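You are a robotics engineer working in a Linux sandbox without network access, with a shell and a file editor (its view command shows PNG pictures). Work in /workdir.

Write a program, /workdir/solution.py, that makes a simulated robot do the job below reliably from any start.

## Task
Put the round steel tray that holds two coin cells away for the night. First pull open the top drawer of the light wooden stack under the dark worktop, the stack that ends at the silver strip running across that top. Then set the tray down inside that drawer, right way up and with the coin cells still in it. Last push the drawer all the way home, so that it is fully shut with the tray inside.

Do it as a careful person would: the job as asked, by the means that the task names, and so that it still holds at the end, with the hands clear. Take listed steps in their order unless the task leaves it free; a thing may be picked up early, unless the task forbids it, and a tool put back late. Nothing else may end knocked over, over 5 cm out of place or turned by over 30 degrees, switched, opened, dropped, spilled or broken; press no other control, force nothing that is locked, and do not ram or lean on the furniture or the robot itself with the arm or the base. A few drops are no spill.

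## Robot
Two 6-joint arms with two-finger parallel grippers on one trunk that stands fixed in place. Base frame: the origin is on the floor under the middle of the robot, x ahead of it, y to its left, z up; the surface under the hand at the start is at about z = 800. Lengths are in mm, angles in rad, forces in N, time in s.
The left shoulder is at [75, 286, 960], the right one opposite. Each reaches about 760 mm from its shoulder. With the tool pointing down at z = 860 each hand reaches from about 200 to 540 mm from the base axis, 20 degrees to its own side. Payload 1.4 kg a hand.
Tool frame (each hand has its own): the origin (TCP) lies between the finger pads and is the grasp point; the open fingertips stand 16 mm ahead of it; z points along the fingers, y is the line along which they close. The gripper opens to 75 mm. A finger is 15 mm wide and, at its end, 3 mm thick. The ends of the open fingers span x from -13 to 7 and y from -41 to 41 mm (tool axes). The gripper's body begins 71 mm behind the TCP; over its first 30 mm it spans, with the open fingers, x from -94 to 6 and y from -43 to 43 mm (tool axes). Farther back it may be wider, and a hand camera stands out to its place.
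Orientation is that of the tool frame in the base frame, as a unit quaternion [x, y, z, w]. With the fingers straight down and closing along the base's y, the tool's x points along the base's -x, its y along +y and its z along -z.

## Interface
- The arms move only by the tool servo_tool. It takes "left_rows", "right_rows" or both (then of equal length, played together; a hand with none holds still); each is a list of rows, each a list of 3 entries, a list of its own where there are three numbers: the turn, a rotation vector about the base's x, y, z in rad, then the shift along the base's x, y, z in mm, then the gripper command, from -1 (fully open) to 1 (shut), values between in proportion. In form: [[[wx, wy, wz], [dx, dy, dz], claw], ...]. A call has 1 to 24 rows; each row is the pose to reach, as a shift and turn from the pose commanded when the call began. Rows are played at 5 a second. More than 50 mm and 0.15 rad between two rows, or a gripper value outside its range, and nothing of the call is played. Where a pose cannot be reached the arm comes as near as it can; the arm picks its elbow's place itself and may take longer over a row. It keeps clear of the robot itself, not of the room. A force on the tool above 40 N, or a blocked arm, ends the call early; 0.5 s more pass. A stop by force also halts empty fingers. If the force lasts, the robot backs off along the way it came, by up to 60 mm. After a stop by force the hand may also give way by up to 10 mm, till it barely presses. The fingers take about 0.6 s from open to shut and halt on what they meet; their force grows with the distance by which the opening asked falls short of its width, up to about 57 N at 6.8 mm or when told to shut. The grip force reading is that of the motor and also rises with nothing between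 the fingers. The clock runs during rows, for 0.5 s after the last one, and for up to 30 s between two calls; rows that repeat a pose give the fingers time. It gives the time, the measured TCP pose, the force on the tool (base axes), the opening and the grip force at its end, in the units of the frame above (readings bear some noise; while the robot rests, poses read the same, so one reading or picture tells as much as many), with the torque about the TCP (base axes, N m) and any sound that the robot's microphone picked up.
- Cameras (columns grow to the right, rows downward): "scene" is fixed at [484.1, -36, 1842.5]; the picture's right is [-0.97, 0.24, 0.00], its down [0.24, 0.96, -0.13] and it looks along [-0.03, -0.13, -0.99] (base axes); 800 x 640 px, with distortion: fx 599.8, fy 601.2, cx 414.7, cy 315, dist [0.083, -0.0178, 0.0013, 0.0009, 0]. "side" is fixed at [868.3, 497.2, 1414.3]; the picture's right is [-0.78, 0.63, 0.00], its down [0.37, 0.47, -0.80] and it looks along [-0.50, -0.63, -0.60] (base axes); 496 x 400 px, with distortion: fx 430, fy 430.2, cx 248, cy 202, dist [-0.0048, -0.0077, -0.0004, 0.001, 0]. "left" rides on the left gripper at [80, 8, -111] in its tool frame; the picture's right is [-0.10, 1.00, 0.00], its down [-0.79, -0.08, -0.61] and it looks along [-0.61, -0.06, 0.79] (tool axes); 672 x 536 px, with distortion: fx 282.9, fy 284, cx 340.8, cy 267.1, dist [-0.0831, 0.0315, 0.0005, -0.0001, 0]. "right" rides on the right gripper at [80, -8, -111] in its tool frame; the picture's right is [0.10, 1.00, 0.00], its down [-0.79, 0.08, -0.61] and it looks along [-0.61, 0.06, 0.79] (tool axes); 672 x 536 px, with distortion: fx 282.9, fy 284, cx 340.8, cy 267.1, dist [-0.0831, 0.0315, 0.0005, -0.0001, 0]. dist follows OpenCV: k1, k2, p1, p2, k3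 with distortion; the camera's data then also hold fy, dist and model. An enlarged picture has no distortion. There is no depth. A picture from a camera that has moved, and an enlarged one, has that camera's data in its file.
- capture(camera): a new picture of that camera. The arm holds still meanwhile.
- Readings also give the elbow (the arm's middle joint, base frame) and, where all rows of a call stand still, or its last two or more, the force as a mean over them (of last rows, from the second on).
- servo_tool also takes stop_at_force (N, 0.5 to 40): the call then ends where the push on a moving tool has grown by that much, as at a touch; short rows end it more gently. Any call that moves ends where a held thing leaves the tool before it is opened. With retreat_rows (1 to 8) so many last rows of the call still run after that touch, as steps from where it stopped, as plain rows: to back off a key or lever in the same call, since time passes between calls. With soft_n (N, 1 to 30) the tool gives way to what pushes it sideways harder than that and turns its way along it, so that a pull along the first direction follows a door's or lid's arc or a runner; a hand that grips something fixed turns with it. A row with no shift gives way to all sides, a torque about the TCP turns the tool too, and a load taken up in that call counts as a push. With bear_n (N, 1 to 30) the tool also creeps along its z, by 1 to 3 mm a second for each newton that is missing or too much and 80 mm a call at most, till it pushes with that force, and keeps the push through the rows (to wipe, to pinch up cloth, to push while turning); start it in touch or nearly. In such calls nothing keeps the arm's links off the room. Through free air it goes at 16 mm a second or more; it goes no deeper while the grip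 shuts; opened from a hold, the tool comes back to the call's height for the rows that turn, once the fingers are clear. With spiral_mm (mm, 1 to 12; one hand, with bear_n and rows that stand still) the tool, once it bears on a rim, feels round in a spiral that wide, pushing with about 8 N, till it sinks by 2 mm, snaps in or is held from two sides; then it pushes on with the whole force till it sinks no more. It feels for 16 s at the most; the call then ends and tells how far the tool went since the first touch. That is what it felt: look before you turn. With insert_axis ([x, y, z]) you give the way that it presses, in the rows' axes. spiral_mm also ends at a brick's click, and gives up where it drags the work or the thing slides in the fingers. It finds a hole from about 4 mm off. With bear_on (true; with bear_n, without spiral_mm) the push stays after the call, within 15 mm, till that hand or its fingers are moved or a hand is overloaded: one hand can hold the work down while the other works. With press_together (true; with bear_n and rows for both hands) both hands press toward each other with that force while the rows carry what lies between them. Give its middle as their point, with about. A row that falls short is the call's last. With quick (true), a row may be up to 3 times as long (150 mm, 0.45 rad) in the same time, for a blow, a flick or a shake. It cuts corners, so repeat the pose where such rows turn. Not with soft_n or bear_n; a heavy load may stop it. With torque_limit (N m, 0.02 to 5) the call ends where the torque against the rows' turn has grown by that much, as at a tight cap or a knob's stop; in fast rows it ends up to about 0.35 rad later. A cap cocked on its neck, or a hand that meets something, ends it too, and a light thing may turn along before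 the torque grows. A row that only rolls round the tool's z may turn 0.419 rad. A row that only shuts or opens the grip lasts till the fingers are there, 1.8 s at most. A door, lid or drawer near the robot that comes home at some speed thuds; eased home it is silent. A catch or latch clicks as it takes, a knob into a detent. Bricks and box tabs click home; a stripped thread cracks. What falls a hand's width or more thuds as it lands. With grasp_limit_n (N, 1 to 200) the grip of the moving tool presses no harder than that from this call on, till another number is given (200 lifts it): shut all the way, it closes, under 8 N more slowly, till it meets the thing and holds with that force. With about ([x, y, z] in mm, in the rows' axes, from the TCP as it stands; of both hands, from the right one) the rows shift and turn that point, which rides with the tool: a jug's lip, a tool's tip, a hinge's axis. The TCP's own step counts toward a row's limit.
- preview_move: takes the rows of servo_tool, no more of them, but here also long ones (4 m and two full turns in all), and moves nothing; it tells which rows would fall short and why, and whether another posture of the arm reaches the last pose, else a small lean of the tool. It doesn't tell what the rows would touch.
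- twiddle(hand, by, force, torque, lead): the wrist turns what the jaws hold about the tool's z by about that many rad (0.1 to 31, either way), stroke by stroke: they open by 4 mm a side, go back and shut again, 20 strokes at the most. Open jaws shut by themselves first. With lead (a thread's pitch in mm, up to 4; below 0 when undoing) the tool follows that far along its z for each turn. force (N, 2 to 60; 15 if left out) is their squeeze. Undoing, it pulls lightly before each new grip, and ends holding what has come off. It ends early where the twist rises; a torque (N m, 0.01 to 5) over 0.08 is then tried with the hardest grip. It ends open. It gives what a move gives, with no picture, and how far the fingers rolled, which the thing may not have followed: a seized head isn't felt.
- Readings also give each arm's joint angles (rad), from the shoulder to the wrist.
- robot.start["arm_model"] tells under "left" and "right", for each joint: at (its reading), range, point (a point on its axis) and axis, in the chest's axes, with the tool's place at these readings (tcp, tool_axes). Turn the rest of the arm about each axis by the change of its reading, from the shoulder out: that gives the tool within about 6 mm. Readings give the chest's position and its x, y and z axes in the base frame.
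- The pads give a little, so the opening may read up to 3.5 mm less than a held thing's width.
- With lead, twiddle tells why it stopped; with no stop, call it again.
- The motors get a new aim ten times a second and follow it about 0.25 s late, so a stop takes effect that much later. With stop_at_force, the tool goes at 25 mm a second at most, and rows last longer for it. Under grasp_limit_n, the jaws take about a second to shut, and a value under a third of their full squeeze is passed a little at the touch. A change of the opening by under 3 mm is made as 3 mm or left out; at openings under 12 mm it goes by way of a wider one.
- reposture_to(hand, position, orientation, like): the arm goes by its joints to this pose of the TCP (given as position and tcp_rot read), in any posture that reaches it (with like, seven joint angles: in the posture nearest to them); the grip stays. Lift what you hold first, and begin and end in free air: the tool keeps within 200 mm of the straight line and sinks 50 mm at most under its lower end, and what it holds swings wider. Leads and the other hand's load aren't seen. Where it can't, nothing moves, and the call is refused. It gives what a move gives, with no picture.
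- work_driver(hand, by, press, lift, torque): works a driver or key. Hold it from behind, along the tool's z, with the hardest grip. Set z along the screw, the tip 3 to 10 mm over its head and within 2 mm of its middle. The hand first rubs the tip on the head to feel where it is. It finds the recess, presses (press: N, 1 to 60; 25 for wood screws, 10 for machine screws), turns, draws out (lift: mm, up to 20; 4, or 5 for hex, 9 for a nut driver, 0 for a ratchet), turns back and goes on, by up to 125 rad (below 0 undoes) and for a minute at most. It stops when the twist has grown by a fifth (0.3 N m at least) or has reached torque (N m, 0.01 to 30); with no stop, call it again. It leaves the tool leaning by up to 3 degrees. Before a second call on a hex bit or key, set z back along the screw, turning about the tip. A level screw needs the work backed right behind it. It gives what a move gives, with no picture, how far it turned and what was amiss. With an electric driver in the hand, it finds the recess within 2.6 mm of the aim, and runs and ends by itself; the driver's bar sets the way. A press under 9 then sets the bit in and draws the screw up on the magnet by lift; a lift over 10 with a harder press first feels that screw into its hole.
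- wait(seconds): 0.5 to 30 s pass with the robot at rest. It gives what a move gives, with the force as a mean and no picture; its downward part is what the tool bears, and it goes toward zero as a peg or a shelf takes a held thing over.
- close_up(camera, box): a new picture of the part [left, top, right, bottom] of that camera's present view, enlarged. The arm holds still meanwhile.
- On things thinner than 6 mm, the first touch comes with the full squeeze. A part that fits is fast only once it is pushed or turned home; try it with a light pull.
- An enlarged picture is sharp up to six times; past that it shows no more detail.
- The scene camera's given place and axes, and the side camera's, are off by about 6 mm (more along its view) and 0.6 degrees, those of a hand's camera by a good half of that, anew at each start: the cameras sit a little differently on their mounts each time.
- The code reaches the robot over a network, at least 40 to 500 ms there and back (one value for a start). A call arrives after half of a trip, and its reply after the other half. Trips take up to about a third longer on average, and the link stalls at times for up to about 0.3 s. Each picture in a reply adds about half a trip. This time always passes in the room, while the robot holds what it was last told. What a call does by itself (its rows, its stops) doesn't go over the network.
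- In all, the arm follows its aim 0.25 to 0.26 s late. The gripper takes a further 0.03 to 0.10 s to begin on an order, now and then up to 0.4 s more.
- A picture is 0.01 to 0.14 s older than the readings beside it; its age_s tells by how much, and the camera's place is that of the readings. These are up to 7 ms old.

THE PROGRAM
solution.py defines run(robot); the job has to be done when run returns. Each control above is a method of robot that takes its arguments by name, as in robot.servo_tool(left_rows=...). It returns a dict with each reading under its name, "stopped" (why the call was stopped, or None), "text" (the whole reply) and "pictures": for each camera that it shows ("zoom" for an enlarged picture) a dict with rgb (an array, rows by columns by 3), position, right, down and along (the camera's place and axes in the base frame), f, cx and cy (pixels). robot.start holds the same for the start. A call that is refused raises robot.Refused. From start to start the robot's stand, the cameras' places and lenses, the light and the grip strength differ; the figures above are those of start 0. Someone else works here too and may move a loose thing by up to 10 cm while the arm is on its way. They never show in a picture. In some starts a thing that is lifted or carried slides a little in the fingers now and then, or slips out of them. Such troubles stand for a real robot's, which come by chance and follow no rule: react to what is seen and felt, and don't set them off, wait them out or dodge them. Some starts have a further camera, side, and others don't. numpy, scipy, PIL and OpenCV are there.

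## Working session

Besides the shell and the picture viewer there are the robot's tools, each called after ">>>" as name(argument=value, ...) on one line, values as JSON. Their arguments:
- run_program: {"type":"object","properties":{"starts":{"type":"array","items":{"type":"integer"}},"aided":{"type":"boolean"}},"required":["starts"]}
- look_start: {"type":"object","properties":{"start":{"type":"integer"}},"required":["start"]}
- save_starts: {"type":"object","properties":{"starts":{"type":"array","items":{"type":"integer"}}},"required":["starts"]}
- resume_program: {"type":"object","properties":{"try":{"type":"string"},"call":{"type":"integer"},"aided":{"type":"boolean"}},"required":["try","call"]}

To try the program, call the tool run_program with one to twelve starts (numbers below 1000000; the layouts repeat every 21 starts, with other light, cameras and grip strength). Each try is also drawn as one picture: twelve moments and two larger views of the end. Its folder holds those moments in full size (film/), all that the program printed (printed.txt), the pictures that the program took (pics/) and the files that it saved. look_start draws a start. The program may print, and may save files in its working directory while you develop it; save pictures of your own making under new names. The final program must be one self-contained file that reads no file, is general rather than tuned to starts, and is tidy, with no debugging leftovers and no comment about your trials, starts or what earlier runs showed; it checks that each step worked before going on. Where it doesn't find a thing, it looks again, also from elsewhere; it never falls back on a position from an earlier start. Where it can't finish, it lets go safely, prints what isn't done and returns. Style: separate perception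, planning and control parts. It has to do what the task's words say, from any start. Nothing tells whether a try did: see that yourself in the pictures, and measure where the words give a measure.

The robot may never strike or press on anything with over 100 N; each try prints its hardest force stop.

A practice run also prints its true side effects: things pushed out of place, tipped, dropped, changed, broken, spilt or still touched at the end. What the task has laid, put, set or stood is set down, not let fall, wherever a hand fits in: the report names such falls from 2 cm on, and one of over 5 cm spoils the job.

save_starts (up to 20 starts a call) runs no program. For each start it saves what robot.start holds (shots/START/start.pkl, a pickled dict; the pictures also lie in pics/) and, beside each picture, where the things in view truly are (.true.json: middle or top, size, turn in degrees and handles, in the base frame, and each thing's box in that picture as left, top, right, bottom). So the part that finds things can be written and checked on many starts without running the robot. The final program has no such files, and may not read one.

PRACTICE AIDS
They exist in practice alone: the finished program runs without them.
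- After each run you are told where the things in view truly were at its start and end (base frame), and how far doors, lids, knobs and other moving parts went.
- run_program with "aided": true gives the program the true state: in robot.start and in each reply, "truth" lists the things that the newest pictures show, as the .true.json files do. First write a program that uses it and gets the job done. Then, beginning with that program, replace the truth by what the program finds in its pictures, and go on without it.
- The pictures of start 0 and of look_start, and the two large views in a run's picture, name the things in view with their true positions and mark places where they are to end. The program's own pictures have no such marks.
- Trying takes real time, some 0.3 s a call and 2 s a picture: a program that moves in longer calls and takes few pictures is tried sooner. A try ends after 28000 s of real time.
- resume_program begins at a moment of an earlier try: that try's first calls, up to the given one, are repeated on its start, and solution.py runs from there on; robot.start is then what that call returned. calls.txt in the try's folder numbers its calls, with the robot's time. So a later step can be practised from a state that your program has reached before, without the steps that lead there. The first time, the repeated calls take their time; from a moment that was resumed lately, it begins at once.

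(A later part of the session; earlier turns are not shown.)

```bash
cd /workdir/runs; for s in 21 28 35 32; do grep -v "feel " 030_start$s/log.txt | cut -c1-170 | sed -n '/candidate/,/prepush/p' | grep -v "^sight\|^open\|^away\|^unload\|^over\|^prepush"; echo; done
```

```text
    # candidate [-158.  -46.  830.] 0.6009518
    # room 85.968994 19.0
    # sight [0.35, 0.31, 0.41, 0.51] [0, 0, 150, 149] [-147.4  -29.1  847.1] 7
    # sight [0.45, 0.42, 0.51, 0.43] [131, 0, 131, 132] [-150.2  -27.3  843.5] 6
    # sight [0.41, 0.38, 0.47, 0.39] [118, 0, 119, 118] [-150.6  -26.5  843. ] 6
at rim  103.4 aim [-125.4   14.   842.7] at [-124.    14.6  841.8] F [3.3 3.8 1.5] gap 40.0 q3 1.40 op 341 [341.9] [([-146, -37, 815], 0)]  
loose   105.6 aim [-125.4   14.   838.7] at [-124.1   13.8  837.6] F [5.3 7.  1.7] gap 17.9 q3 1.41 op 341 [341.9] [([-146, -37, 815], 0)]  
drawn   110.0 aim [-57.8 100.8 838.7] at [-58.  100.6 838.9] F [-2.2 -2.8 -0.5] gap 17.9 q3 2.02 op 341 [341.9] [([-145, -35, 815], 0)]  
    # candidate [-158.  -44.  830.] 0.62082183
    # sight [0.33, 0.29, 0.42, 0.52] [0, 0, 152, 152] [-147.2  -26.6  846. ] 7
    # sight [0.45, 0.43, 0.52, 0.45] [127, 0, 127, 120] [-148.4  -26.8  843.9] 7
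    # sight [0.42, 0.37, 0.46, 0.37] [120, 0, 120, 121] [-150.2  -25.   842.5] 6
at rim  131.9 aim [-122.8   17.5  838. ] at [-121.8   16.9  836.8] F [6.6 9.5 1.8] gap 40.0 q3 1.44 op 341 [341.9] [([-145, -35, 815], 0)]  
loose   134.0 aim [-122.8   17.5  834. ] at [-122.5   16.1  835.5] F [-0.5 -1.2  2. ] gap 17.9 q3 1.44 op 341 [341.9] [([-145, -35, 815], 0)]  
drawn   138.4 aim [-55.2 104.2 834. ] at [-56.1 103.2 834.8] F [-2.7 -3.7 -2.1] gap 17.9 q3 2.05 op 341 [341.9] [([-144, -32, 815], 0)]  
    # candidate [-156.  -40.  830.] 0.6003857
    # sight [0.33, 0.3, 0.41, 0.51] [0, 0, 152, 150] [-146.   -23.4  847.2] 7
    # sight [0.47, 0.42, 0.54, 0.42] [136, 0, 135, 136] [-148.3  -22.7  842.7] 7
    # sight [0.47, 0.4, 0.51, 0.39] [122, 0, 122, 122] [-148.1  -22.4  842.6] 6
at rim  159.3 aim [-120.8   20.1  838.3] at [-119.2   21.   835.6] F [3.8 5.4 0.8] gap 40.0 q3 1.38 op 341 [341.9] [([-144, -32, 815], 0)]  
loose   161.4 aim [-120.8   20.1  834.3] at [-119.3   18.2  835. ] F [-2.1 -1.6  2.1] gap 17.9 q3 1.38 op 341 [341.9] [([-144, -32, 815], 0)]  
drawn   165.4 aim [-59.3  99.  834.3] at [-60.7  97.6 834.6] F [-2.1 -3.5 -1.7] gap 17.9 q3 1.95 op 341 [341.9] [([-142, -27, 815], 0)]  
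    # candidate [-154.  -36.  830.] 0.61494976
    # sight [0.37, 0.33, 0.44, 0.53] [0, 0, 148, 151] [-144.1  -19.6  846.9] 7
    # sight [0.44, 0.43, 0.54, 0.42] [133, 0, 131, 132] [-146.8  -17.3  843. ] 6
    # sight [0.44, 0.39, 0.5, 0.38] [122, 0, 121, 121] [-147.   -17.   842.1] 6
at rim  186.5 aim [-120.5   23.7  840.3] at [-120.8   21.5  842.2] F [2.9 3.9 2.5] gap 40.0 q3 1.40 op 341 [341.9] [([-142, -27, 815], 0)]  
loose   188.6 aim [-120.5   23.7  836.3] at [-120.2   22.2  837.4] F [2.4 4.4 0.4] gap 17.9 q3 1.40 op 341 [341.9] [([-143, -28, 815], 0)]  
drawn   192.6 aim [-58.6 102.3 836.3] at [-59.1 100.9 836.2] F [-3.3 -3.2 -1.4] gap 17.9 q3 1.97 op 341 [341.9] [([-141, -25, 815], 0)]  
    # candidate [-154.  -34.  830.] 0.6037827
    # sight [0.38, 0.32, 0.46, 0.54] [0, 0, 152, 149] [-142.7  -17.4  845.7] 7
    # sight [0.46, 0.44, 0.56, 0.42] [134, 0, 135, 134] [-146.4  -15.   842.8] 6
    # sight [0.45, 0.41, 0.51, 0.38] [122, 0, 121, 122] [-146.   -14.6  842.1] 6
at rim  214.2 aim [-120.6   26.5  840.9] at [-119.2   27.3  839.5] F [3.7 5.7 0.6] gap 40.0 q3 1.41 op 341 [341.9] [([-141, -25, 815], 0)]  
loose   216.3 aim [-120.6   26.5  836.9] at [-120.8   24.6  838.5] F [-0.6 -1.4  2.8] gap 17.9 q3 1.41 op 341 [341.9] [([-143, -27, 815], 0)]  
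drawn   219.9 aim [-64.9  97.2 836.9] at [-66.4  96.3 837.2] F [-4.  -6.6 -1.8] gap 17.9 q3 1.93 op 341 [341.9] [([-141, -22, 815], 0)]  
    # candidate [-154.  -32.  830.] 0.5893784
    # sight [0.36, 0.33, 0.47, 0.53] [0, 0, 150, 150] [-143.   -15.2  846.3] 7
    # sight [0.48, 0.44, 0.56, 0.44] [138, 0, 136, 137] [-146.   -12.7  842.9] 6
    # sight [0.45, 0.4, 0.52, 0.38] [119, 0, 119, 122] [-145.3  -13.   842.1] 7
at rim  240.6 aim [-117.8   29.3  837.5] at [-116.5   30.4  835.6] F [4.3 5.5 1.7] gap 40.0 q3 1.45 op 341 [341.9] [([-141, -22, 815], 0)]  
loose   242.7 aim [-117.8   29.3  833.5] at [-117.4   28.1  833.2] F [4.2 4.9 2.1] gap 17.9 q3 1.45 op 341 [341.9] [([-141, -22, 815], 0)]  
drawn   246.2 aim [-62.   99.9 833.5] at [-63.   99.5 834. ] F [-4.6 -5.9 -2.2] gap 17.9 q3 1.96 op 341 [341.9] [([-139, -19, 815], 0)]  
    # candidate [-152.  -28.  830.] 0.62000734
    # sight [0.37, 0.34, 0.46, 0.54] [0, 0, 151, 150] [-141.3  -11.4  846.8] 7
    # sight [0.46, 0.42, 0.55, 0.43] [134, 0, 133, 134] [-144.7   -8.9  842.5] 7
    # sight [0.46, 0.41, 0.52, 0.39] [122, 0, 122, 123] [-144.9   -8.3  842.2] 6
at rim  267.0 aim [-117.2   33.9  837.6] at [-115.1   34.6  834.8] F [3.7 4.5 1. ] gap 40.0 q3 1.48 op 341 [341.9] [([-139, -19, 815], 0)]  
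loose   269.1 aim [-117.2   33.9  833.6] at [-116.9   31.9  835.2] F [2.3 2.5 1.4] gap 17.9 q3 1.47 op 341 [341.9] [([-139, -19, 815], 0)]  
drawn   272.9 aim [-61.1 104.3 833.6] at [-61.9 103.3 833.9] F [-3.4 -4.3 -1.7] gap 17.9 q3 1.97 op 341 [341.9] [([-138, -17, 815], 0)]  

    # candidate [-160.  -46.  830.] 0.6682789
    # room 91.875984 29.0
    # sight [0.4, 0.6, 0.39, 0.39] [111, 111, 115, 110] [-163.2  -74.6  816.2] 3
    # sight [0.47, 0.44, 0.32, 0.37] [70, 70, 0, 0] [-164.9  -65.5  815.6] 3
    # sight [0.56, 0.48, 0.34, 0.29] [80, 80, 78, 0] [-164.4  -61.7  816.6] 4
at rim  124.3 aim [-140.3 -106.3  818.3] at [-138.6 -108.2  816.2] F [ 2.7 -4.1  1.5] gap 40.0 q3 1.62 op 339 [333.1] [([-158, -55, 815], 0)]  
loose   126.7 aim [-140.3 -106.3  814.3] at [-139.6 -106.3  816. ] F [ 2.2 -2.8  1.5] gap 17.9 q3 1.62 op 339 [333.1] [([-158, -55, 815], 0)]  
drawn   131.6 aim [ -73.4 -205.9  814.3] at [ -74.3 -205.4  814.8] F [-2.6  3.8 -2.4] gap 17.9 q3 2.23 op 339 [333.1] [([-157, -59, 815], 0)]  
    # candidate [-158.  -50.  830.] 0.6661924
    # sight [0.42, 0.58, 0.38, 0.37] [116, 114, 112, 0] [-162.5  -79.1  815.8] 3
    # sight [0.53, 0.48, 0.32, 0.39] [87, 90, 86, 67] [-163.4  -69.4  816.7] 4
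    # sight [0.53, 0.48, 0.36, 0.28] [75, 73, 74, 0] [-162.2  -64.6  816.3] 4
at rim  156.3 aim [-137.9 -106.8  822.3] at [-136.7 -109.   819.6] F [ 2.8 -5.1  2.5] gap 40.0 q3 1.62 op 339 [333.1] [([-157, -59, 815], 0)]  
loose   158.7 aim [-137.9 -106.8  818.3] at [-136.8 -108.1  815.3] F [ 1.  -2.6  2. ] gap 17.9 q3 1.62 op 339 [333.1] [([-157, -59, 815], 0)]  
drawn   163.2 aim [ -76.5 -198.1  818.3] at [ -77.1 -197.2  818.9] F [-2.2  3.4  0. ] gap 17.9 q3 2.19 op 339 [333.1] [([-157, -62, 815], 0)]  
    # candidate [-158.  -54.  830.] 0.66062236
    # sight [0.4, 0.59, 0.38, 0.36] [113, 113, 117, 114] [-162.   -81.4  815.5] 3
    # sight [0.53, 0.47, 0.32, 0.39] [79, 79, 80, 82] [-161.4  -70.3  816.4] 3
    # sight [0.55, 0.5, 0.37, 0.29] [81, 80, 0, 0] [-161.1  -67.3  817.1] 3
at rim  190.3 aim [-138.  -111.6  819.8] at [-136.4 -112.3  816.6] F [ 4.3 -6.8  1.9] gap 40.0 q3 1.64 op 339 [333.1] [([-157, -62, 815], 0)]  
loose   192.7 aim [-138.  -111.6  815.8] at [-136.9 -110.4  814.5] F [ 0.4 -0.1  2.1] gap 17.9 q3 1.64 op 339 [333.1] [([-157, -62, 815], 0)]  
drawn   197.3 aim [ -76.5 -202.8  815.8] at [ -76.8 -203.5  816. ] F [-2.3  5.  -3.5] gap 17.9 q3 2.21 op 339 [333.1] [([-156, -65, 815], 0)]  
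    # candidate [-156.  -56.  830.] 0.6617489
    # sight [0.42, 0.61, 0.39, 0.37] [122, 123, 123, 0] [-160.7  -85.1  817.9] 3
    # sight [0.49, 0.5, 0.36, 0.37] [82, 82, 77, 81] [-162.2  -76.1  817. ] 4
    # sight [0.57, 0.52, 0.38, 0.32] [85, 85, 85, 0] [-162.1  -71.9  818.1] 4
at rim  223.5 aim [-137.6 -117.7  823.3] at [-136.7 -119.8  818.8] F [ 3.1 -4.1  1.6] gap 40.0 q3 1.67 op 339 [333.1] [([-156, -65, 815], 0)]  
loose   225.9 aim [-137.6 -117.7  819.3] at [-137.8 -117.3  818.5] F [ 1.5 -2.1  2.5] gap 17.9 q3 1.68 op 339 [333.1] [([-156, -65, 815], 0)]  
drawn   230.4 aim [ -75.7 -208.6  819.3] at [ -77.  -207.   820.3] F [-1.4  2.7 -3.1] gap 17.9 q3 2.22 op 339 [333.1] [([-156, -66, 815], 0)]  
    # candidate [-156.  -56.  830.] 0.664863
    # sight [0.42, 0.61, 0.41, 0.38] [121, 119, 121, 0] [-159.9  -86.4  818.5] 3
    # sight [0.51, 0.5, 0.36, 0.39] [81, 79, 0, 74] [-160.7  -75.5  817.1] 3
    # sight [0.58, 0.55, 0.39, 0.33] [97, 99, 99, 0] [-159.5  -72.4  818.7] 4
at rim  257.6 aim [-134.5 -115.1  824.5] at [-134.5 -116.7  821.7] F [ 3.5 -5.5  2. ] gap 40.0 q3 1.66 op 339 [333.1] [([-156, -66, 815], 0)]  
loose   260.0 aim [-134.5 -115.1  820.5] at [-134.9 -114.8  818.7] F [-0.1  0.1  1.8] gap 17.9 q3 1.66 op 339 [333.1] [([-156, -66, 815], 0)]  
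drawn   264.2 aim [ -78.4 -197.9  820.5] at [ -79.4 -196.4  821.7] F [-3.8  5.8 -3.3] gap 17.9 q3 2.17 op 339 [333.1] [([-156, -67, 815], 0)]  
    # candidate [-156.  -58.  830.] 0.67400515
    # sight [0.43, 0.61, 0.39, 0.37] [124, 122, 124, 122] [-160.4  -88.2  818.1] 4
    # sight [0.51, 0.49, 0.37, 0.37] [80, 80, 0, 0] [-161.3  -78.4  816.4] 3
    # sight [0.57, 0.53, 0.4, 0.32] [78, 78, 79, 0] [-161.4  -74.7  817.7] 4
at rim  288.3 aim [-137.  -119.2  819.6] at [-136.5 -120.3  816.1] F [ 4.1 -5.6  1.2] gap 40.0 q3 1.68 op 339 [333.1] [([-156, -67, 815], 0)]  
loose   290.7 aim [-137.  -119.2  815.6] at [-138.1 -118.5  815.2] F [ 1.3 -1.6  2.6] gap 17.9 q3 1.68 op 339 [333.1] [([-156, -67, 815], 0)]  
drawn   294.8 aim [ -80.5 -201.7  815.6] at [ -81.3 -200.9  817. ] F [-2.   3.1 -2.3] gap 17.9 q3 2.19 op 339 [333.1] [([-155, -71, 815], 0)]  
    # candidate [-156.  -62.  830.] 0.6723132
    # sight [0.41, 0.6, 0.4, 0.39] [116, 115, 114, 0] [-159.5  -91.8  818.8] 4
    # sight [0.48, 0.5, 0.38, 0.37] [78, 74, 0, 0] [-160.9  -82.6  817. ] 4
    # sight [0.56, 0.52, 0.39, 0.31] [86, 86, 86, 0] [-160.9  -78.9  818. ] 4
at rim  319.8 aim [-137.2 -121.8  823.2] at [-135.5 -121.5  819.5] F [-0.4  0.1  0.4] gap 40.0 q3 1.62 op 339 [333.1] [([-155, -71, 815], 0)]  
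loose   322.2 aim [-137.2 -121.8  819.2] at [-138.  -120.2  818.6] F [-1.5  3.4  0. ] gap 17.9 q3 1.63 op 339 [333.1] [([-155, -71, 815], 0)]  
drawn   326.4 aim [ -80.5 -204.1  819.2] at [ -80.5 -203.   819. ] F [-2.1  2.7 -2.2] gap 17.9 q3 2.14 op 339 [333.1] [([-154, -73, 815], 0)]  

    # candidate [-156.  -48.  830.] 0.6337292
    # room 89.51318 25.0
    # sight [0.49, 0.36, 0.37, 0.52] [0, 90, 0, 110] [-159.7  -43.1  863.6] 6
    # sight [0.54, 0.4, 0.38, 0.38] [125, 123, 126, 127] [-161.7  -42.8  856.8] 6
    # sight [0.57, 0.42, 0.45, 0.33] [114, 0, 116, 77] [-159.2  -42.   854.3] 6
at rim  136.6 aim [-135.5  -86.5  848.1] at [-135.6  -87.4  847. ] F [ 2.5 -5.1  1.4] gap 40.0 q3 1.64 op 340 [343.3] [([-157, -37, 815], 0)]  
loose   139.3 aim [-135.5  -86.5  844.1] at [-135.5  -86.2  843.7] F [-0.8  2.2  1.3] gap 18.0 q3 1.64 op 340 [343.3] [([-157, -37, 815], 0)]  
drawn   144.6 aim [ -63.6 -194.7  844.1] at [ -64.1 -193.   846. ] F [-3.3  4.9 -2.8] gap 18.0 q3 2.29 op 340 [343.3] [([-157, -41, 815], 0)]  
    # candidate [-156.  -54.  830.] 0.62458014
    # sight [0.49, 0.37, 0.38, 0.53] [0, 91, 0, 109] [-159.2  -47.5  864.1] 6
    # sight [0.51, 0.41, 0.37, 0.38] [109, 110, 111, 112] [-160.7  -47.   857.2] 6
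    # sight [0.57, 0.4, 0.43, 0.32] [113, 0, 112, 75] [-160.4  -47.4  854.5] 6
at rim  170.6 aim [-138.8  -89.3  852.9] at [-138.8  -90.1  851.5] F [ 3.1 -3.7  0.8] gap 40.0 q3 1.65 op 340 [343.3] [([-157, -41, 815], 0)]  
loose   173.2 aim [-138.8  -89.3  848.9] at [-138.7  -89.6  848.6] F [0.6 0.1 2.1] gap 18.0 q3 1.65 op 340 [343.3] [([-158, -39, 815], 0)]  
drawn   178.4 aim [ -66.1 -197.1  848.9] at [ -66.6 -195.4  849.9] F [-2.5  5.  -1.7] gap 18.0 q3 2.29 op 340 [343.3] [([-157, -40, 815], 0)]  
    # candidate [-156.  -52.  830.] 0.6299856
    # sight [0.49, 0.35, 0.37, 0.52] [87, 89, 0, 109] [-160.   -45.9  863.8] 7
    # sight [0.51, 0.39, 0.37, 0.39] [124, 124, 123, 125] [-161.6  -46.1  857.1] 6
    # sight [0.56, 0.39, 0.44, 0.31] [100, 0, 100, 72] [-158.7  -44.6  854.6] 6
at rim  204.6 aim [-135.   -89.   848.3] at [-135.   -89.1  846.1] F [ 2.7 -4.5  0.9] gap 40.0 q3 1.66 op 340 [343.3] [([-157, -40, 815], 0)]  
loose   207.2 aim [-135.   -89.   844.3] at [-135.   -87.1  845. ] F [-0.6  1.7  2.5] gap 18.0 q3 1.66 op 340 [343.3] [([-158, -39, 815], 0)]  
drawn   212.4 aim [ -62.8 -197.1  844.3] at [ -62.2 -196.1  846.1] F [-1.9  2.9 -1. ] gap 18.0 q3 2.31 op 340 [343.3] [([-157, -42, 815], 0)]  
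    # candidate [-158.  -56.  830.] 0.6354679
    # sight [0.5, 0.39, 0.39, 0.53] [0, 90, 0, 98] [-159.8  -48.4  863.6] 7
    # sight [0.52, 0.38, 0.41, 0.38] [114, 114, 113, 114] [-161.2  -47.8  858.3] 6
    # sight [0.57, 0.41, 0.43, 0.32] [108, 0, 109, 0] [-159.   -46.8  855.8] 6
at rim  239.7 aim [-135.2  -91.2  849.6] at [-135.2  -92.6  848.9] F [ 2.7 -3.6  0.4] gap 40.0 q3 1.67 op 340 [343.3] [([-157, -42, 815], 0)]  
loose   242.3 aim [-135.2  -91.2  845.6] at [-134.8  -91.   846.5] F [ 1.1 -3.1  1.2] gap 18.0 q3 1.68 op 340 [343.3] [([-157, -42, 815], 0)]  
drawn   247.6 aim [ -62.7 -199.1  845.6] at [ -63.3 -198.1  846.9] F [-2.5  3.8 -1.7] gap 18.0 q3 2.31 op 340 [343.3] [([-157, -45, 815], 0)]  
    # candidate [-156.  -58.  830.] 0.63139075
    # sight [0.52, 0.43, 0.42, 0.57] [0, 87, 0, 119] [-159.9  -49.9  863.4] 6
    # sight [0.53, 0.42, 0.39, 0.37] [129, 126, 130, 128] [-161.1  -51.3  857.2] 6
    # sight [0.56, 0.38, 0.44, 0.34] [115, 0, 117, 88] [-160.3  -51.1  854.7] 6
at rim  274.2 aim [-138.1  -94.5  851.2] at [-137.5  -94.6  849.5] F [ 3.8 -4.6  1.7] gap 40.0 q3 1.67 op 340 [343.3] [([-157, -45, 815], 0)]  
loose   276.9 aim [-138.1  -94.5  847.2] at [-138.3  -93.3  846.9] F [-0.5  1.6  1.7] gap 18.0 q3 1.68 op 340 [343.3] [([-157, -43, 815], 0)]  
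drawn   282.1 aim [ -65.1 -202.   847.2] at [ -65.8 -201.4  849.2] F [-2.7  2.8 -2.2] gap 18.0 q3 2.31 op 340 [343.3] [([-157, -45, 815], 0)]  
    # candidate [-158.  -58.  830.] 0.63610256
    # sight [0.5, 0.39, 0.38, 0.53] [0, 91, 0, 103] [-160.2  -50.9  863.3] 7
    # sight [0.52, 0.4, 0.38, 0.39] [117, 110, 116, 118] [-161.8  -51.6  856.8] 6
    # sight [0.56, 0.44, 0.44, 0.35] [113, 0, 112, 95] [-161.5  -51.2  855.3] 6
at rim  308.3 aim [-137.3  -95.4  849.1] at [-135.5  -94.9  846. ] F [ 3.2 -5.1  1.6] gap 40.0 q3 1.68 op 340 [343.3] [([-157, -45, 815], 0)]  
loose   310.9 aim [-137.3  -95.4  845.1] at [-136.6  -93.9  845. ] F [-0.1  0.1  2.1] gap 18.0 q3 1.68 op 340 [343.3] [([-157, -45, 815], 0)]  
drawn   316.1 aim [ -64.1 -202.8  845.1] at [ -65.2 -202.1  846.6] F [-3.2  4.4 -2.3] gap 18.0 q3 2.33 op 340 [343.3] [([-157, -48, 815], 0)]  
    # candidate [-156.  -60.  830.] 0.6368438
    # sight [0.52, 0.44, 0.42, 0.6] [0, 92, 0, 112] [-160.3  -52.8  863.1] 6
    # sight [0.55, 0.39, 0.41, 0.39] [113, 107, 114, 105] [-161.2  -53.3  857.8] 6
    # sight [0.56, 0.38, 0.39, 0.34] [114, 0, 114, 58] [-160.5  -53.7  854.2] 6
at rim  342.2 aim [-138.7  -96.3  849.7] at [-138.4  -96.9  848.3] F [ 3.4 -4.3  2.3] gap 40.0 q3 1.69 op 340 [343.3] [([-157, -48, 815], 0)]  
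loose   345.3 aim [-138.7  -96.3  845.7] at [-138.5  -96.8  844.8] F [0.1 0.1 1.9] gap 18.0 q3 1.69 op 340 [343.3] [([-157, -47, 815], 0)]  
drawn   350.4 aim [ -71.1 -195.4  845.7] at [ -71.6 -194.5  846.8] F [-2.7  3.5 -1.2] gap 18.0 q3 2.28 op 340 [343.3] [([-157, -49, 815], 0)]  

    # candidate [-158.  -46.  830.] 0.63627654
    # room 84.0 19.0
    # sight [0.63, 0.54, 0.48, 0.36] [148, 149, 148, 145] [-170.2  -31.8  821.4] 0
    # sight [0.56, 0.33, 0.52, 0.35] [109, 0, 109, 108] [-173.3  -35.9  822. ] 1
    # sight [0.57, 0.29, 0.46, 0.32] [103, 0, 84, 104] [-174.3  -37.2  823.4] 1
at rim  109.0 aim [-150.1    7.4  823.4] at [-148.5    8.7  821.1] F [2.9 4.3 2.1] gap 40.0 q3 1.64 op 341 [344.4] [([-167, -38, 815], 0)]  
loose   111.3 aim [-150.1    7.4  819.4] at [-149.3    7.4  819.7] F [1.9 2.3 2.1] gap 18.1 q3 1.64 op 341 [344.4] [([-167, -38, 815], 0)]  
drawn   116.3 aim [-77.  114.9 819.4] at [-77.5 113.3 819.7] F [-2.5 -2.4 -2.9] gap 18.1 q3 2.29 op 341 [344.4] [([-166, -35, 815], 0)]  
    # candidate [-156.  -44.  830.] 0.6412941
    # sight [0.62, 0.55, 0.47, 0.36] [148, 147, 148, 148] [-168.7  -29.5  821.6] 0
    # sight [0.57, 0.34, 0.55, 0.4] [115, 0, 115, 116] [-172.8  -33.   822.9] 1
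    # sight [0.61, 0.32, 0.44, 0.34] [107, 106, 105, 82] [-172.2  -34.6  823.4] 1
at rim  139.0 aim [-147.9   10.   823.3] at [-146.9   11.   821.2] F [3.6 4.  1.7] gap 40.0 q3 1.66 op 341 [344.4] [([-166, -35, 815], 0)]  
loose   141.2 aim [-147.9   10.   819.3] at [-148.4    8.5  820.4] F [1.4 2.5 0.5] gap 18.1 q3 1.65 op 341 [344.4] [([-166, -35, 815], 0)]  
drawn   146.2 aim [-74.9 117.6 819.3] at [-75.7 116.8 819.8] F [-2.5 -3.5 -2.1] gap 18.1 q3 2.31 op 341 [344.4] [([-165, -33, 815], 0)]  
    # candidate [-156.  -42.  830.] 0.64285845
    # sight [0.62, 0.53, 0.46, 0.36] [150, 149, 149, 149] [-168.3  -27.1  822. ] 0
    # sight [0.58, 0.31, 0.53, 0.39] [112, 0, 112, 113] [-171.7  -30.4  822.4] 1
    # sight [0.6, 0.3, 0.45, 0.33] [105, 106, 82, 80] [-171.3  -32.4  823.5] 1
at rim  169.3 aim [-147.    12.2  823.3] at [-145.5   13.5  821.4] F [2.4 3.4 0.8] gap 40.0 q3 1.67 op 341 [344.4] [([-165, -33, 815], 0)]  
loose   171.6 aim [-147.    12.2  819.3] at [-146.4   11.4  818.5] F [-0.2 -0.5  1.5] gap 18.1 q3 1.66 op 341 [344.4] [([-165, -33, 815], 0)]  
drawn   176.2 aim [-79.5 111.4 819.3] at [-80.4 109.6 820. ] F [-2.1 -2.5 -1.5] gap 18.1 q3 2.27 op 341 [344.4] [([-165, -30, 815], 0)]  
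    # candidate [-154.  -38.  830.] 0.61701614
    # sight [0.65, 0.54, 0.5, 0.4] [158, 157, 156, 157] [-167.2  -23.4  823. ] 0
    # sight [0.61, 0.32, 0.53, 0.4] [116, 116, 117, 116] [-170.3  -27.9  822.5] 1
    # sight [0.6, 0.31, 0.48, 0.33] [113, 113, 115, 112] [-171.4  -28.5  823.4] 1
at rim  198.7 aim [-147.    16.   823.1] at [-144.7   17.6  820.4] F [2.5 3.8 2.2] gap 40.0 q3 1.69 op 341 [344.4] [([-165, -30, 815], 0)]  
loose   201.1 aim [-147.    16.   819.1] at [-146.    15.2  819.3] F [2.  3.  0.4] gap 18.1 q3 1.69 op 341 [344.4] [([-165, -30, 815], 0)]  
drawn   205.9 aim [-79.1 115.  819.1] at [-80.8 114.3 820.1] F [-2.8 -2.3 -1.7] gap 18.1 q3 2.29 op 341 [344.4] [([-163, -27, 815], 0)]  
    # candidate [-154.  -36.  830.] 0.6417062
    # sight [0.65, 0.54, 0.49, 0.4] [156, 155, 154, 154] [-166.5  -21.   822.6] 0
    # sight [0.6, 0.33, 0.54, 0.39] [115, 0, 115, 114] [-170.1  -24.4  822.1] 1
    # sight [0.58, 0.31, 0.49, 0.34] [110, 110, 86, 109] [-170.8  -25.8  822.9] 1
at rim  228.7 aim [-146.3   18.7  822.7] at [-144.8   19.8  821. ] F [3.1 4.  2.1] gap 40.0 q3 1.64 op 341 [344.4] [([-163, -27, 815], 0)]  
loose   231.0 aim [-146.3   18.7  818.7] at [-145.9   19.3  816.7] F [ 0.6 -1.8  0.1] gap 18.1 q3 1.64 op 341 [344.4] [([-163, -27, 815], 0)]  
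drawn   235.8 aim [-78.3 117.5 818.7] at [-79.7 116.7 820.2] F [-1.8 -3.9 -0.9] gap 18.1 q3 2.24 op 341 [344.4] [([-163, -22, 815], 0)]  
    # candidate [-152.  -30.  830.] 0.6243931
    # sight [0.65, 0.54, 0.49, 0.41] [155, 156, 155, 155] [-164.4  -15.2  822.7] 0
    # sight [0.61, 0.33, 0.54, 0.38] [115, 0, 114, 118] [-168.4  -18.6  822.4] 1
    # sight [0.57, 0.31, 0.49, 0.33] [108, 110, 85, 83] [-169.2  -20.8  823.2] 1
at rim  258.1 aim [-144.6   23.6  822.9] at [-143.    25.4  820.7] F [3.5 4.6 1.6] gap 40.0 q3 1.67 op 341 [344.4] [([-163, -22, 815], 0)]  
loose   260.4 aim [-144.6   23.6  818.9] at [-143.    24.   816.7] F [1.6 1.7 1.8] gap 18.1 q3 1.67 op 341 [344.4] [([-163, -22, 815], 0)]  
drawn   264.8 aim [-82.  114.1 818.9] at [-83.8 112.5 820.6] F [-2.1 -3.2 -1.4] gap 18.1 q3 2.22 op 341 [344.4] [([-161, -18, 815], 0)]  
    # candidate [-152.  -30.  830.] 0.58839405
    # sight [0.65, 0.54, 0.48, 0.41] [157, 159, 155, 158] [-163.4  -11.5  822.6] 1
    # sight [0.63, 0.34, 0.57, 0.4] [118, 117, 118, 119] [-167.3  -15.   822.4] 1
    # sight [0.61, 0.34, 0.48, 0.32] [110, 107, 83, 0] [-167.9  -16.4  822.5] 1
at rim  286.6 aim [-144.5   26.4  826. ] at [-143.6   26.5  823.8] F [2.5 4.1 1.7] gap 40.0 q3 1.68 op 341 [344.4] [([-161, -18, 815], 0)]  
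loose   288.8 aim [-144.5   26.4  822. ] at [-144.    25.3  820.8] F [-0.4 -2.2  1.5] gap 18.1 q3 1.68 op 341 [344.4] [([-161, -18, 815], 0)]  
drawn   293.2 aim [-81.7 116.7 822. ] at [-82.8 115.7 822.9] F [-2.5 -2.7 -2.8] gap 18.1 q3 2.24 op 341 [344.4] [([-161, -16, 815], 0)]  
```

```bash
cd /workdir; ls; ls dev src; wc -l src/*.py; cat dev/build.sh; cat dev/extra.py
```

```text
dev
pics
runs
shots
solution.py
src
start0
dev:
build.sh
dbg.py
e1.py
env.py
extra.py
hookopt.py
ik0.py
kin0.py
lib0.py
meas.py
mont.py
p1.py
p2.py
p3.py
p4.py
p5.py
p6.py
p7.py
p8.py
p9.py
reg.py
sol_016.py
src_016
src_021
src_027
t_cells.py
t_find.py
t_lip.py
t_lip2.py
t_plan.py
t_plan2.py
t_plan3.py
t_sight.py
t_sight2.py
t_steep.py
x1.py
x2.py
x3.py

src:
head.py
k_arm.py
k_const.py
k_job.py
k_kin.py
k_lip.py
k_plan.py
k_tray.py
k_view.py
    9 src/head.py
  128 src/k_arm.py
   13 src/k_const.py
  380 src/k_job.py
  122 src/k_kin.py
   27 src/k_lip.py
  142 src/k_plan.py
  129 src/k_tray.py
  155 src/k_view.py
 1105 total
cd /workdir/src; cat head.py k_const.py k_kin.py k_view.py k_lip.py k_tray.py k_plan.py k_arm.py k_job.py ../dev/dbg.py $1 > ../solution.py


# pretend the arm's level reach is shorter, so that the tray has to be drawn nearer
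_pg=plan_grasp; _far=[]
def plan_grasp(bench, side, tray):
    d=np.linalg.norm(flat(tray.centre-arm_base(side)))
    if not _far: _far.append(d)
    least=22+3*np.round(np.clip((d-_far[0]+110)/110*21,0,27)/3)
    roll = across_drawer(bench, side)[1]
    for tilt, swerve in product(np.arange(least, 59, 3), (0, 15, -15)):
        pose = rim_grasp(tray, turned(unit(flat(tray.centre - arm_base(side))), swerve), tilt, roll)
        if all(pose_room(side, *backed_off(pose, distance)) > 0.03 for distance in (0, 60)):
            return pose
    return None
```

```bash
cd /workdir; cat src/head.py src/k_const.py src/k_kin.py src/k_view.py
```

```text
import re
from collections import namedtuple
from itertools import product

import cv2
import numpy as np
from scipy.ndimage import uniform_filter1d
from scipy.optimize import least_squares
from scipy.spatial.transform import Rotation
# The bench and the tray (mm); left and right as for someone who faces the bench.
WORKTOP_Z, WORKTOP_UNDERSIDE_Z, WORKTOP_DEPTH = 800.0, 769.0, 300.0
STRIP_FROM_MIDDLE = 190.0  # from the drawer's middle to the left side of the strip
LIP_Z, LIP_HEIGHT, LIP_OVERHANG = 749.0, 18.0, 14.4  # the pull along the top of the drawer's front
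LIP_SPAN = WORKTOP_Z - LIP_Z
INNER_HALF_WIDTH, FRONT_THICKNESS, FLOOR_Z = 183.0, 45.0, 590.0
WIDE_OPEN = 340.0
TRAY_RADIUS, TRAY_FOOT_RADIUS, TRAY_HEIGHT = 54.5, 43.0, 30.0
TRAY_FLARE = 22.0  # of its wall, in degrees
TRAY_WEIGHT = 3.3  # N
CELL_RADIUS, CELL_DEPTH = 10.0, 13.0  # the cells lie this far under the rim


# ---------------------------------------------------------------- kinematics

UP = np.array([0.0, 0.0, 1.0])
SIGN = {"left": 1, "right": -1}
JOINT_RANGE = np.array([[-2.58, 3.02], [-1.536, 2.059], [0.035, 3.054],
                        [-1.536, 1.536], [0.035, 3.107], [-2.059, 2.059]])
UPPER_ARM, FOREARM, FOREARM_BEND = 264.0, np.hypot(245, 60), np.arctan2(60, 245)
WRIST_LINK, SHOULDER_OFFSET = 74.0, 20.0
WRIST_IN_TOOL = np.array([-44.0, 0.0, -166.3])
JOINT_STIFFNESS = np.array([80.0, 80.0, 80.0, 10.0, 10.0, 10.0])  # N m / rad
JOINT_FRICTION = np.array([2.0, 13.5, 5.0, 9.5, 2.0, 2.0]) / 1000  # rad by which a moving joint trails
TIP_AHEAD, FULL_GAP = 16.0, 75.0


def unit(v):
    v = np.asarray(v, float)
    return v / np.linalg.norm(v)


def flat(v):
    return np.array([v[0], v[1], 0.0])


def turned(v, degrees):
    """v turned about the vertical."""
    return Rotation.from_euler("z", degrees, degrees=True).apply(v)


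def arm_base(side):
    return np.array([60.0, 300.0 * SIGN[side], 960.0])


def tool_axes(heading, tilt, roll=0.0):
    """Fingers tilted from straight down toward heading, then rolled about themselves (degrees)."""
    h, t = unit(flat(heading)), np.radians(tilt)
    z = h * np.sin(t) - UP * np.cos(t)
    x = -h * np.cos(t) - UP * np.sin(t)
    return np.column_stack([x, np.cross(z, x), z]) @ Rotation.from_euler("z", roll, degrees=True).as_matrix()


def joints_for(side, p, R):
    """The six joint angles (elbow up) for a tool pose, or None if it lies too far."""
    s = SIGN[side]
    wrist = p + R @ WRIST_IN_TOOL - arm_base(side)
    ahead = unit(flat(wrist))
    z = R[:, 2]
    lean = np.arctan2(z @ ahead, z[2])
    if lean < -1:
        lean += 2 * np.pi
    r = wrist @ ahead - SHOULDER_OFFSET - WRIST_LINK * np.sin(lean)
    h = wrist[2] - WRIST_LINK * np.cos(lean)
    cos_elbow = (r * r + h * h - UPPER_ARM ** 2 - FOREARM ** 2) / (2 * UPPER_ARM * FOREARM)
    if abs(cos_elbow) > 1:
        return None
    elbow = np.arccos(cos_elbow)
    q2 = np.arctan2(r, h) - np.arctan2(FOREARM * np.sin(elbow), UPPER_ARM + FOREARM * cos_elbow)
    q3 = elbow + FOREARM_BEND
    x0 = ahead * np.cos(lean) - UP * np.sin(lean)
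    return np.array([-s * np.arctan2(ahead[1], ahead[0]), q2, q3, lean - q2 - q3,
                     np.arccos(np.clip(-s * (z @ np.cross(UP, ahead)), -1, 1)),
                     -s * np.arctan2(np.cross(x0, R[:, 0]) @ z, x0 @ R[:, 0])])


def arm_chain(side, q):
    """Tool position and axes, and each joint's point and axis, at the joint angles q."""
    s = SIGN[side]
    rest_points = np.array([[60, 300 * s, 919], [80, 300 * s, 960], [80, 300 * s, 1224],
                            [20, 300 * s, 1469], [20, 300 * s, 1543], [20, 300 * s, 1543]], float)
    rest_axes = np.array([[0, 0, -s], [0, 1, 0], [0, 1, 0], [0, 1, 0], [-s, 0, 0], [0, 1, 0]], float)
    R, t, points, axes = np.eye(3), np.zeros(3), [], []
    for point, axis, angle in zip(rest_points, rest_axes, q):
        points.append(R @ point + t)
        axes.append(R @ axis)
        step = Rotation.from_rotvec(axis * angle).as_matrix()
        t = R @ (point - step @ point) + t
        R = R @ step
    tool = R @ np.array([[1, 0, 0], [0, 0, -s], [0, s, 0]], float)
    return points[5] - tool @ WRIST_IN_TOOL, tool, np.array(points), np.array(axes)


def joint_room(q):
    """How far (rad) the joints are from their stops and the elbow from being stretched."""
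    if q is None:
        return -1.0
    return min(np.minimum(q - JOINT_RANGE[:, 0], JOINT_RANGE[:, 1] - q).min(), q[2] - FOREARM_BEND - 0.3)


def pose_room(side, p, R):
    return joint_room(joints_for(side, p, R))


def command_for(side, before, pose, load):
    """The pose to command so that the soft arm, coming from before, rests at pose.
    load is None, or a point in tool axes and the force that the tool exerts there."""
    q_before, q = joints_for(side, *before), joints_for(side, *pose)
    if q_before is None or q is None:
        return pose
    lead = JOINT_FRICTION * np.clip((q - q_before) / 0.001, -1, 1)
    if load is not None:
        _, _, points, axes = arm_chain(side, q)
        torques = np.einsum("ij,ij->i", axes, np.cross(pose[0] + pose[1] @ load[0] - points, load[1])) / 1000
        lead += torques / JOINT_STIFFNESS
    return arm_chain(side, q + lead)[:2]


def blend(start, end, t):
    """The pose a fraction t of the straight way from start to end."""
    turn = Rotation.from_matrix(end[1] @ start[1].T).as_rotvec()
    return start[0] + t * (end[0] - start[0]), Rotation.from_rotvec(t * turn).as_matrix() @ start[1]


def pose_distance(a, b):
    return np.linalg.norm(b[0] - a[0]), Rotation.from_matrix(b[1] @ a[1].T).magnitude()


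def steps_between(start, end, longest, widest):
    """Even steps from start to end, none longer (mm) or turning more (rad) than given."""
    distance, angle = pose_distance(start, end)
    count = max(1, int(np.ceil(max(distance / longest, angle / widest))))
    return [blend(start, end, (i + 1) / count) for i in range(count)]


# ---------------------------------------------------------------- perception

class View:
    """One picture with its camera: looks up the picture at points of the base frame."""

    def __init__(self, picture, hand_pose=None, gap=FULL_GAP):
        self.position = np.array(picture["position"], float)
        self.axes = np.array([picture["right"], picture["down"], picture["along"]], float)
        self.focal = np.array([picture["f"], picture.get("fy", picture["f"])], float)
        self.centre = np.array([picture["cx"], picture["cy"]], float)
        self.dist = np.array(picture.get("dist", np.zeros(5)), float)
        rgb = np.asarray(picture["rgb"], np.float32)[..., :3]
        self.size = np.array(rgb.shape[1::-1])
        red, green, blue = np.log(cv2.GaussianBlur(rgb, (0, 0), 0.7) + 8).transpose(2, 0, 1)
        self.tones = np.dstack([(red + 2 * green + blue) / 4, red - green, green - blue])  # light, red, yellow
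        self.clear = np.ones(rgb.shape[:2], np.uint8)
        if hand_pose is not None:
            self._hide_gripper(*hand_pose, gap)

    def _hide_gripper(self, p, R, gap):
        parts = [[(x, y, z) for x in (-94, 8) for y in (-54, 54) for z in (-52, -85)]]
        for s in (-1, 1):
            parts.append([(x, s * (gap / 2 + y), 17) for x in (-6, 8) for y in (-2, 5)] +
                         [(x, s * (gap / 2 + y), -54) for x in (-94, 8) for y in (-2, 28)])
        for corners in parts:
            pixels = self.project(p + np.array(corners, float) @ R.T)[0]
            cv2.fillConvexPoly(self.clear, cv2.convexHull(pixels.astype(np.int32)), 0)
        self.clear[int(0.78 * self.size[1]):] = 0
        self.clear = cv2.erode(self.clear, np.ones((7, 7), np.uint8))

    def project(self, points):
        """Pixels of the points, and whether they lie in the picture."""
        c = (np.asarray(points, float) - self.position) @ self.axes.T
        x, y = np.moveaxis(c[..., :2] / np.maximum(c[..., 2:], 1.0), -1, 0)
        k1, k2, p1, p2, k3 = self.dist
        r2 = np.minimum(x * x + y * y, 4.0)
        gain = 1 + r2 * (k1 + r2 * (k2 + r2 * k3))
        pixels = np.stack([x * gain + 2 * p1 * x * y + p2 * (r2 + 2 * x * x),
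                           y * gain + 2 * p2 * x * y + p1 * (r2 + 2 * y * y)], -1) * self.focal + self.centre
        return pixels, (c[..., 2] > 1) & (r2 < 4) & ((pixels > 1) & (pixels < self.size - 2)).all(-1)

    def sample(self, points):
        """Tones at a two-dimensional array of points, and which of them can be seen."""
        pixels, inside = self.project(points)
        pixels = np.clip(pixels, -10, 10000).astype(np.float32)
        tones = cv2.remap(self.tones, pixels, None, cv2.INTER_LINEAR, borderMode=cv2.BORDER_REPLICATE)
        return tones, inside & (cv2.remap(self.clear, pixels, None, cv2.INTER_NEAREST) > 0)

    def looks_dark(self, tones):
        """Dark and without much colour, as the worktop is."""
        limit = np.percentile(self.tones[::4, ::4, 0], 95) - 0.55
        return (tones[..., 0] < limit) & (tones[..., 1] < 0.22) & (np.abs(tones[..., 2] - 0.18) < 0.22)


def grid(origin, axis_a, steps_a, axis_b, steps_b):
    return origin + np.multiply.outer(steps_a, axis_a)[:, None] + np.multiply.outer(steps_b, axis_b)[None]


class Bench:
    """Axes on the worktop's front edge: out points away from the bench, right runs along the edge."""

    def __init__(self, origin, out):
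        self.origin, self.out = flat(origin), unit(flat(out))
        self.right = np.cross(UP, self.out)

    def at(self, out, right, z):
        return self.origin + out * self.out + right * self.right + z * UP

    def locate(self, p):
        return np.array([(p - self.origin) @ self.out, (p - self.origin) @ self.right, p[2]])

    def plane(self, outs, rights, z):
        return grid(self.at(0, 0, z), self.out, outs, self.right, rights)


def find_dark_band(view):
    """The dark worktop as a band of known depth in front of the robot; a rough Bench or None."""
    points = grid(WORKTOP_Z * UP, np.array([1.0, 0, 0]), np.arange(240, 1300, 8.0),
                  np.array([0, 1.0, 0]), np.arange(-900, 900, 8.0))
    tones, seen = view.sample(points)
    votes, points = np.where(view.looks_dark(tones), 1.0, -1.0)[seen], points[seen]
    cell, flank = 5.0, np.full(12, -2.0)
    pattern = np.concatenate([flank, np.ones(int(WORKTOP_DEPTH / cell)), flank])
    best_score, best = 600, None
    for angle in np.arange(-100, 101, 1.5):
        inward = turned([1.0, 0, 0], angle)
        bins = np.clip(points @ inward / cell, 0, 299).astype(int)
        scores = np.correlate(np.bincount(bins, votes, 300)[20:220], pattern)
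        if scores.max() > best_score:
            best_score = scores.max()
            best = Bench(inward * cell * (20 + len(flank) + scores.argmax()), -inward)
    return best


def find_edge(view):
    """The worktop's front edge as a Bench whose origin lies anywhere on it, or None."""
    bench = find_dark_band(view)
    if bench is None:
        return None
    rights = np.arange(-1100, 1100, 5.0)
    for reach in (45, 16):
        tones, seen = view.sample(bench.plane(np.arange(-250, -50, 5.0), rights, WORKTOP_Z))
        dark = seen & view.looks_dark(tones)
        if dark.sum() < 300:
            return None
        outs = np.arange(-reach - 10, reach + 11, 1.0)
        across, seen = view.sample(bench.plane(outs, rights, WORKTOP_Z))
        across = across - np.median(tones[dark], axis=0)
        unlike = np.clip(across[..., 0] + 2 * across[..., 1], 0.1, 0.6)
        step = cv2.filter2D(unlike, -1, np.repeat([-0.1, 0, 0.1], [10, 1, 10])[:, None])[10:-10]
        good = seen.all(0) & (step.max(0) > 0.2)
        line = fit_line(rights[good], outs[10:-10][step.argmax(0)][good], 2.5)
        if line is None:
            return None
        slope, offset = line
        bench = Bench(bench.at(offset, 0, 0), bench.out - slope * bench.right)
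    # From in front, the worktop's dark face shows too, so that the line found is its lower edge.
    camera_out, _, camera_z = bench.locate(view.position)
    shift = max(camera_out, 0) * (WORKTOP_Z - WORKTOP_UNDERSIDE_Z) / (camera_z - WORKTOP_Z)
    return Bench(bench.at(-shift, 0, 0), bench.out)


def fit_line(x, y, tolerance):
    """Slope and offset of the line that most points lie on, or None if there are too few."""
    if len(x) < 40:
        return None
    best = np.zeros(len(x), bool)
    for i, j in np.random.default_rng(0).integers(len(x), size=(200, 2)):
        if abs(x[i] - x[j]) > 40 * tolerance:
            near = np.abs(y - y[i] - (x - x[i]) * (y[j] - y[i]) / (x[j] - x[i])) < tolerance
            best = near if near.sum() > best.sum() else best
    return np.polyfit(x[best], y[best], 1) if best.sum() >= 40 else None


def find_strip(view, bench):
    """The point where the left side of the silver strip meets the front edge, or None."""
    outs, rights = np.arange(-285, -10, 4.0), np.arange(-1100, 1100, 2.0)
    tones, seen = view.sample(bench.plane(outs, rights, WORKTOP_Z))
    dark = seen & view.looks_dark(tones)
    if not dark.any():
        return None
    relative = tones - np.median(tones[dark], axis=0)
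    silver = seen & (relative[..., 0] > 0.5) & (relative[..., 1] < 0.12) & (relative[..., 2] < 0.2)
    dark_before = cv2.filter2D(dark.astype(np.float32), -1, np.full((1, 20), 1 / 20), anchor=(19, 0))
    silver_after = cv2.filter2D(silver.astype(np.float32), -1, np.full((1, 12), 1 / 12), anchor=(0, 0))
    border = (dark_before > 0.8) & (silver_after > 0.7)
    best_length, best = 130, None
    for slant in np.arange(-0.15, 0.151, 0.015):
        length = 4 * sum(np.roll(row, -int(round(slant * out / 2))).astype(int) for row, out in zip(border, outs))
        length = np.convolve(length, [0.25, 0.5, 0.25], "same") * (1 - abs(slant))
        if length.max() > best_length:
            best_length, best = length.max(), bench.at(0, rights[length.argmax()], WORKTOP_Z)
    return best
```

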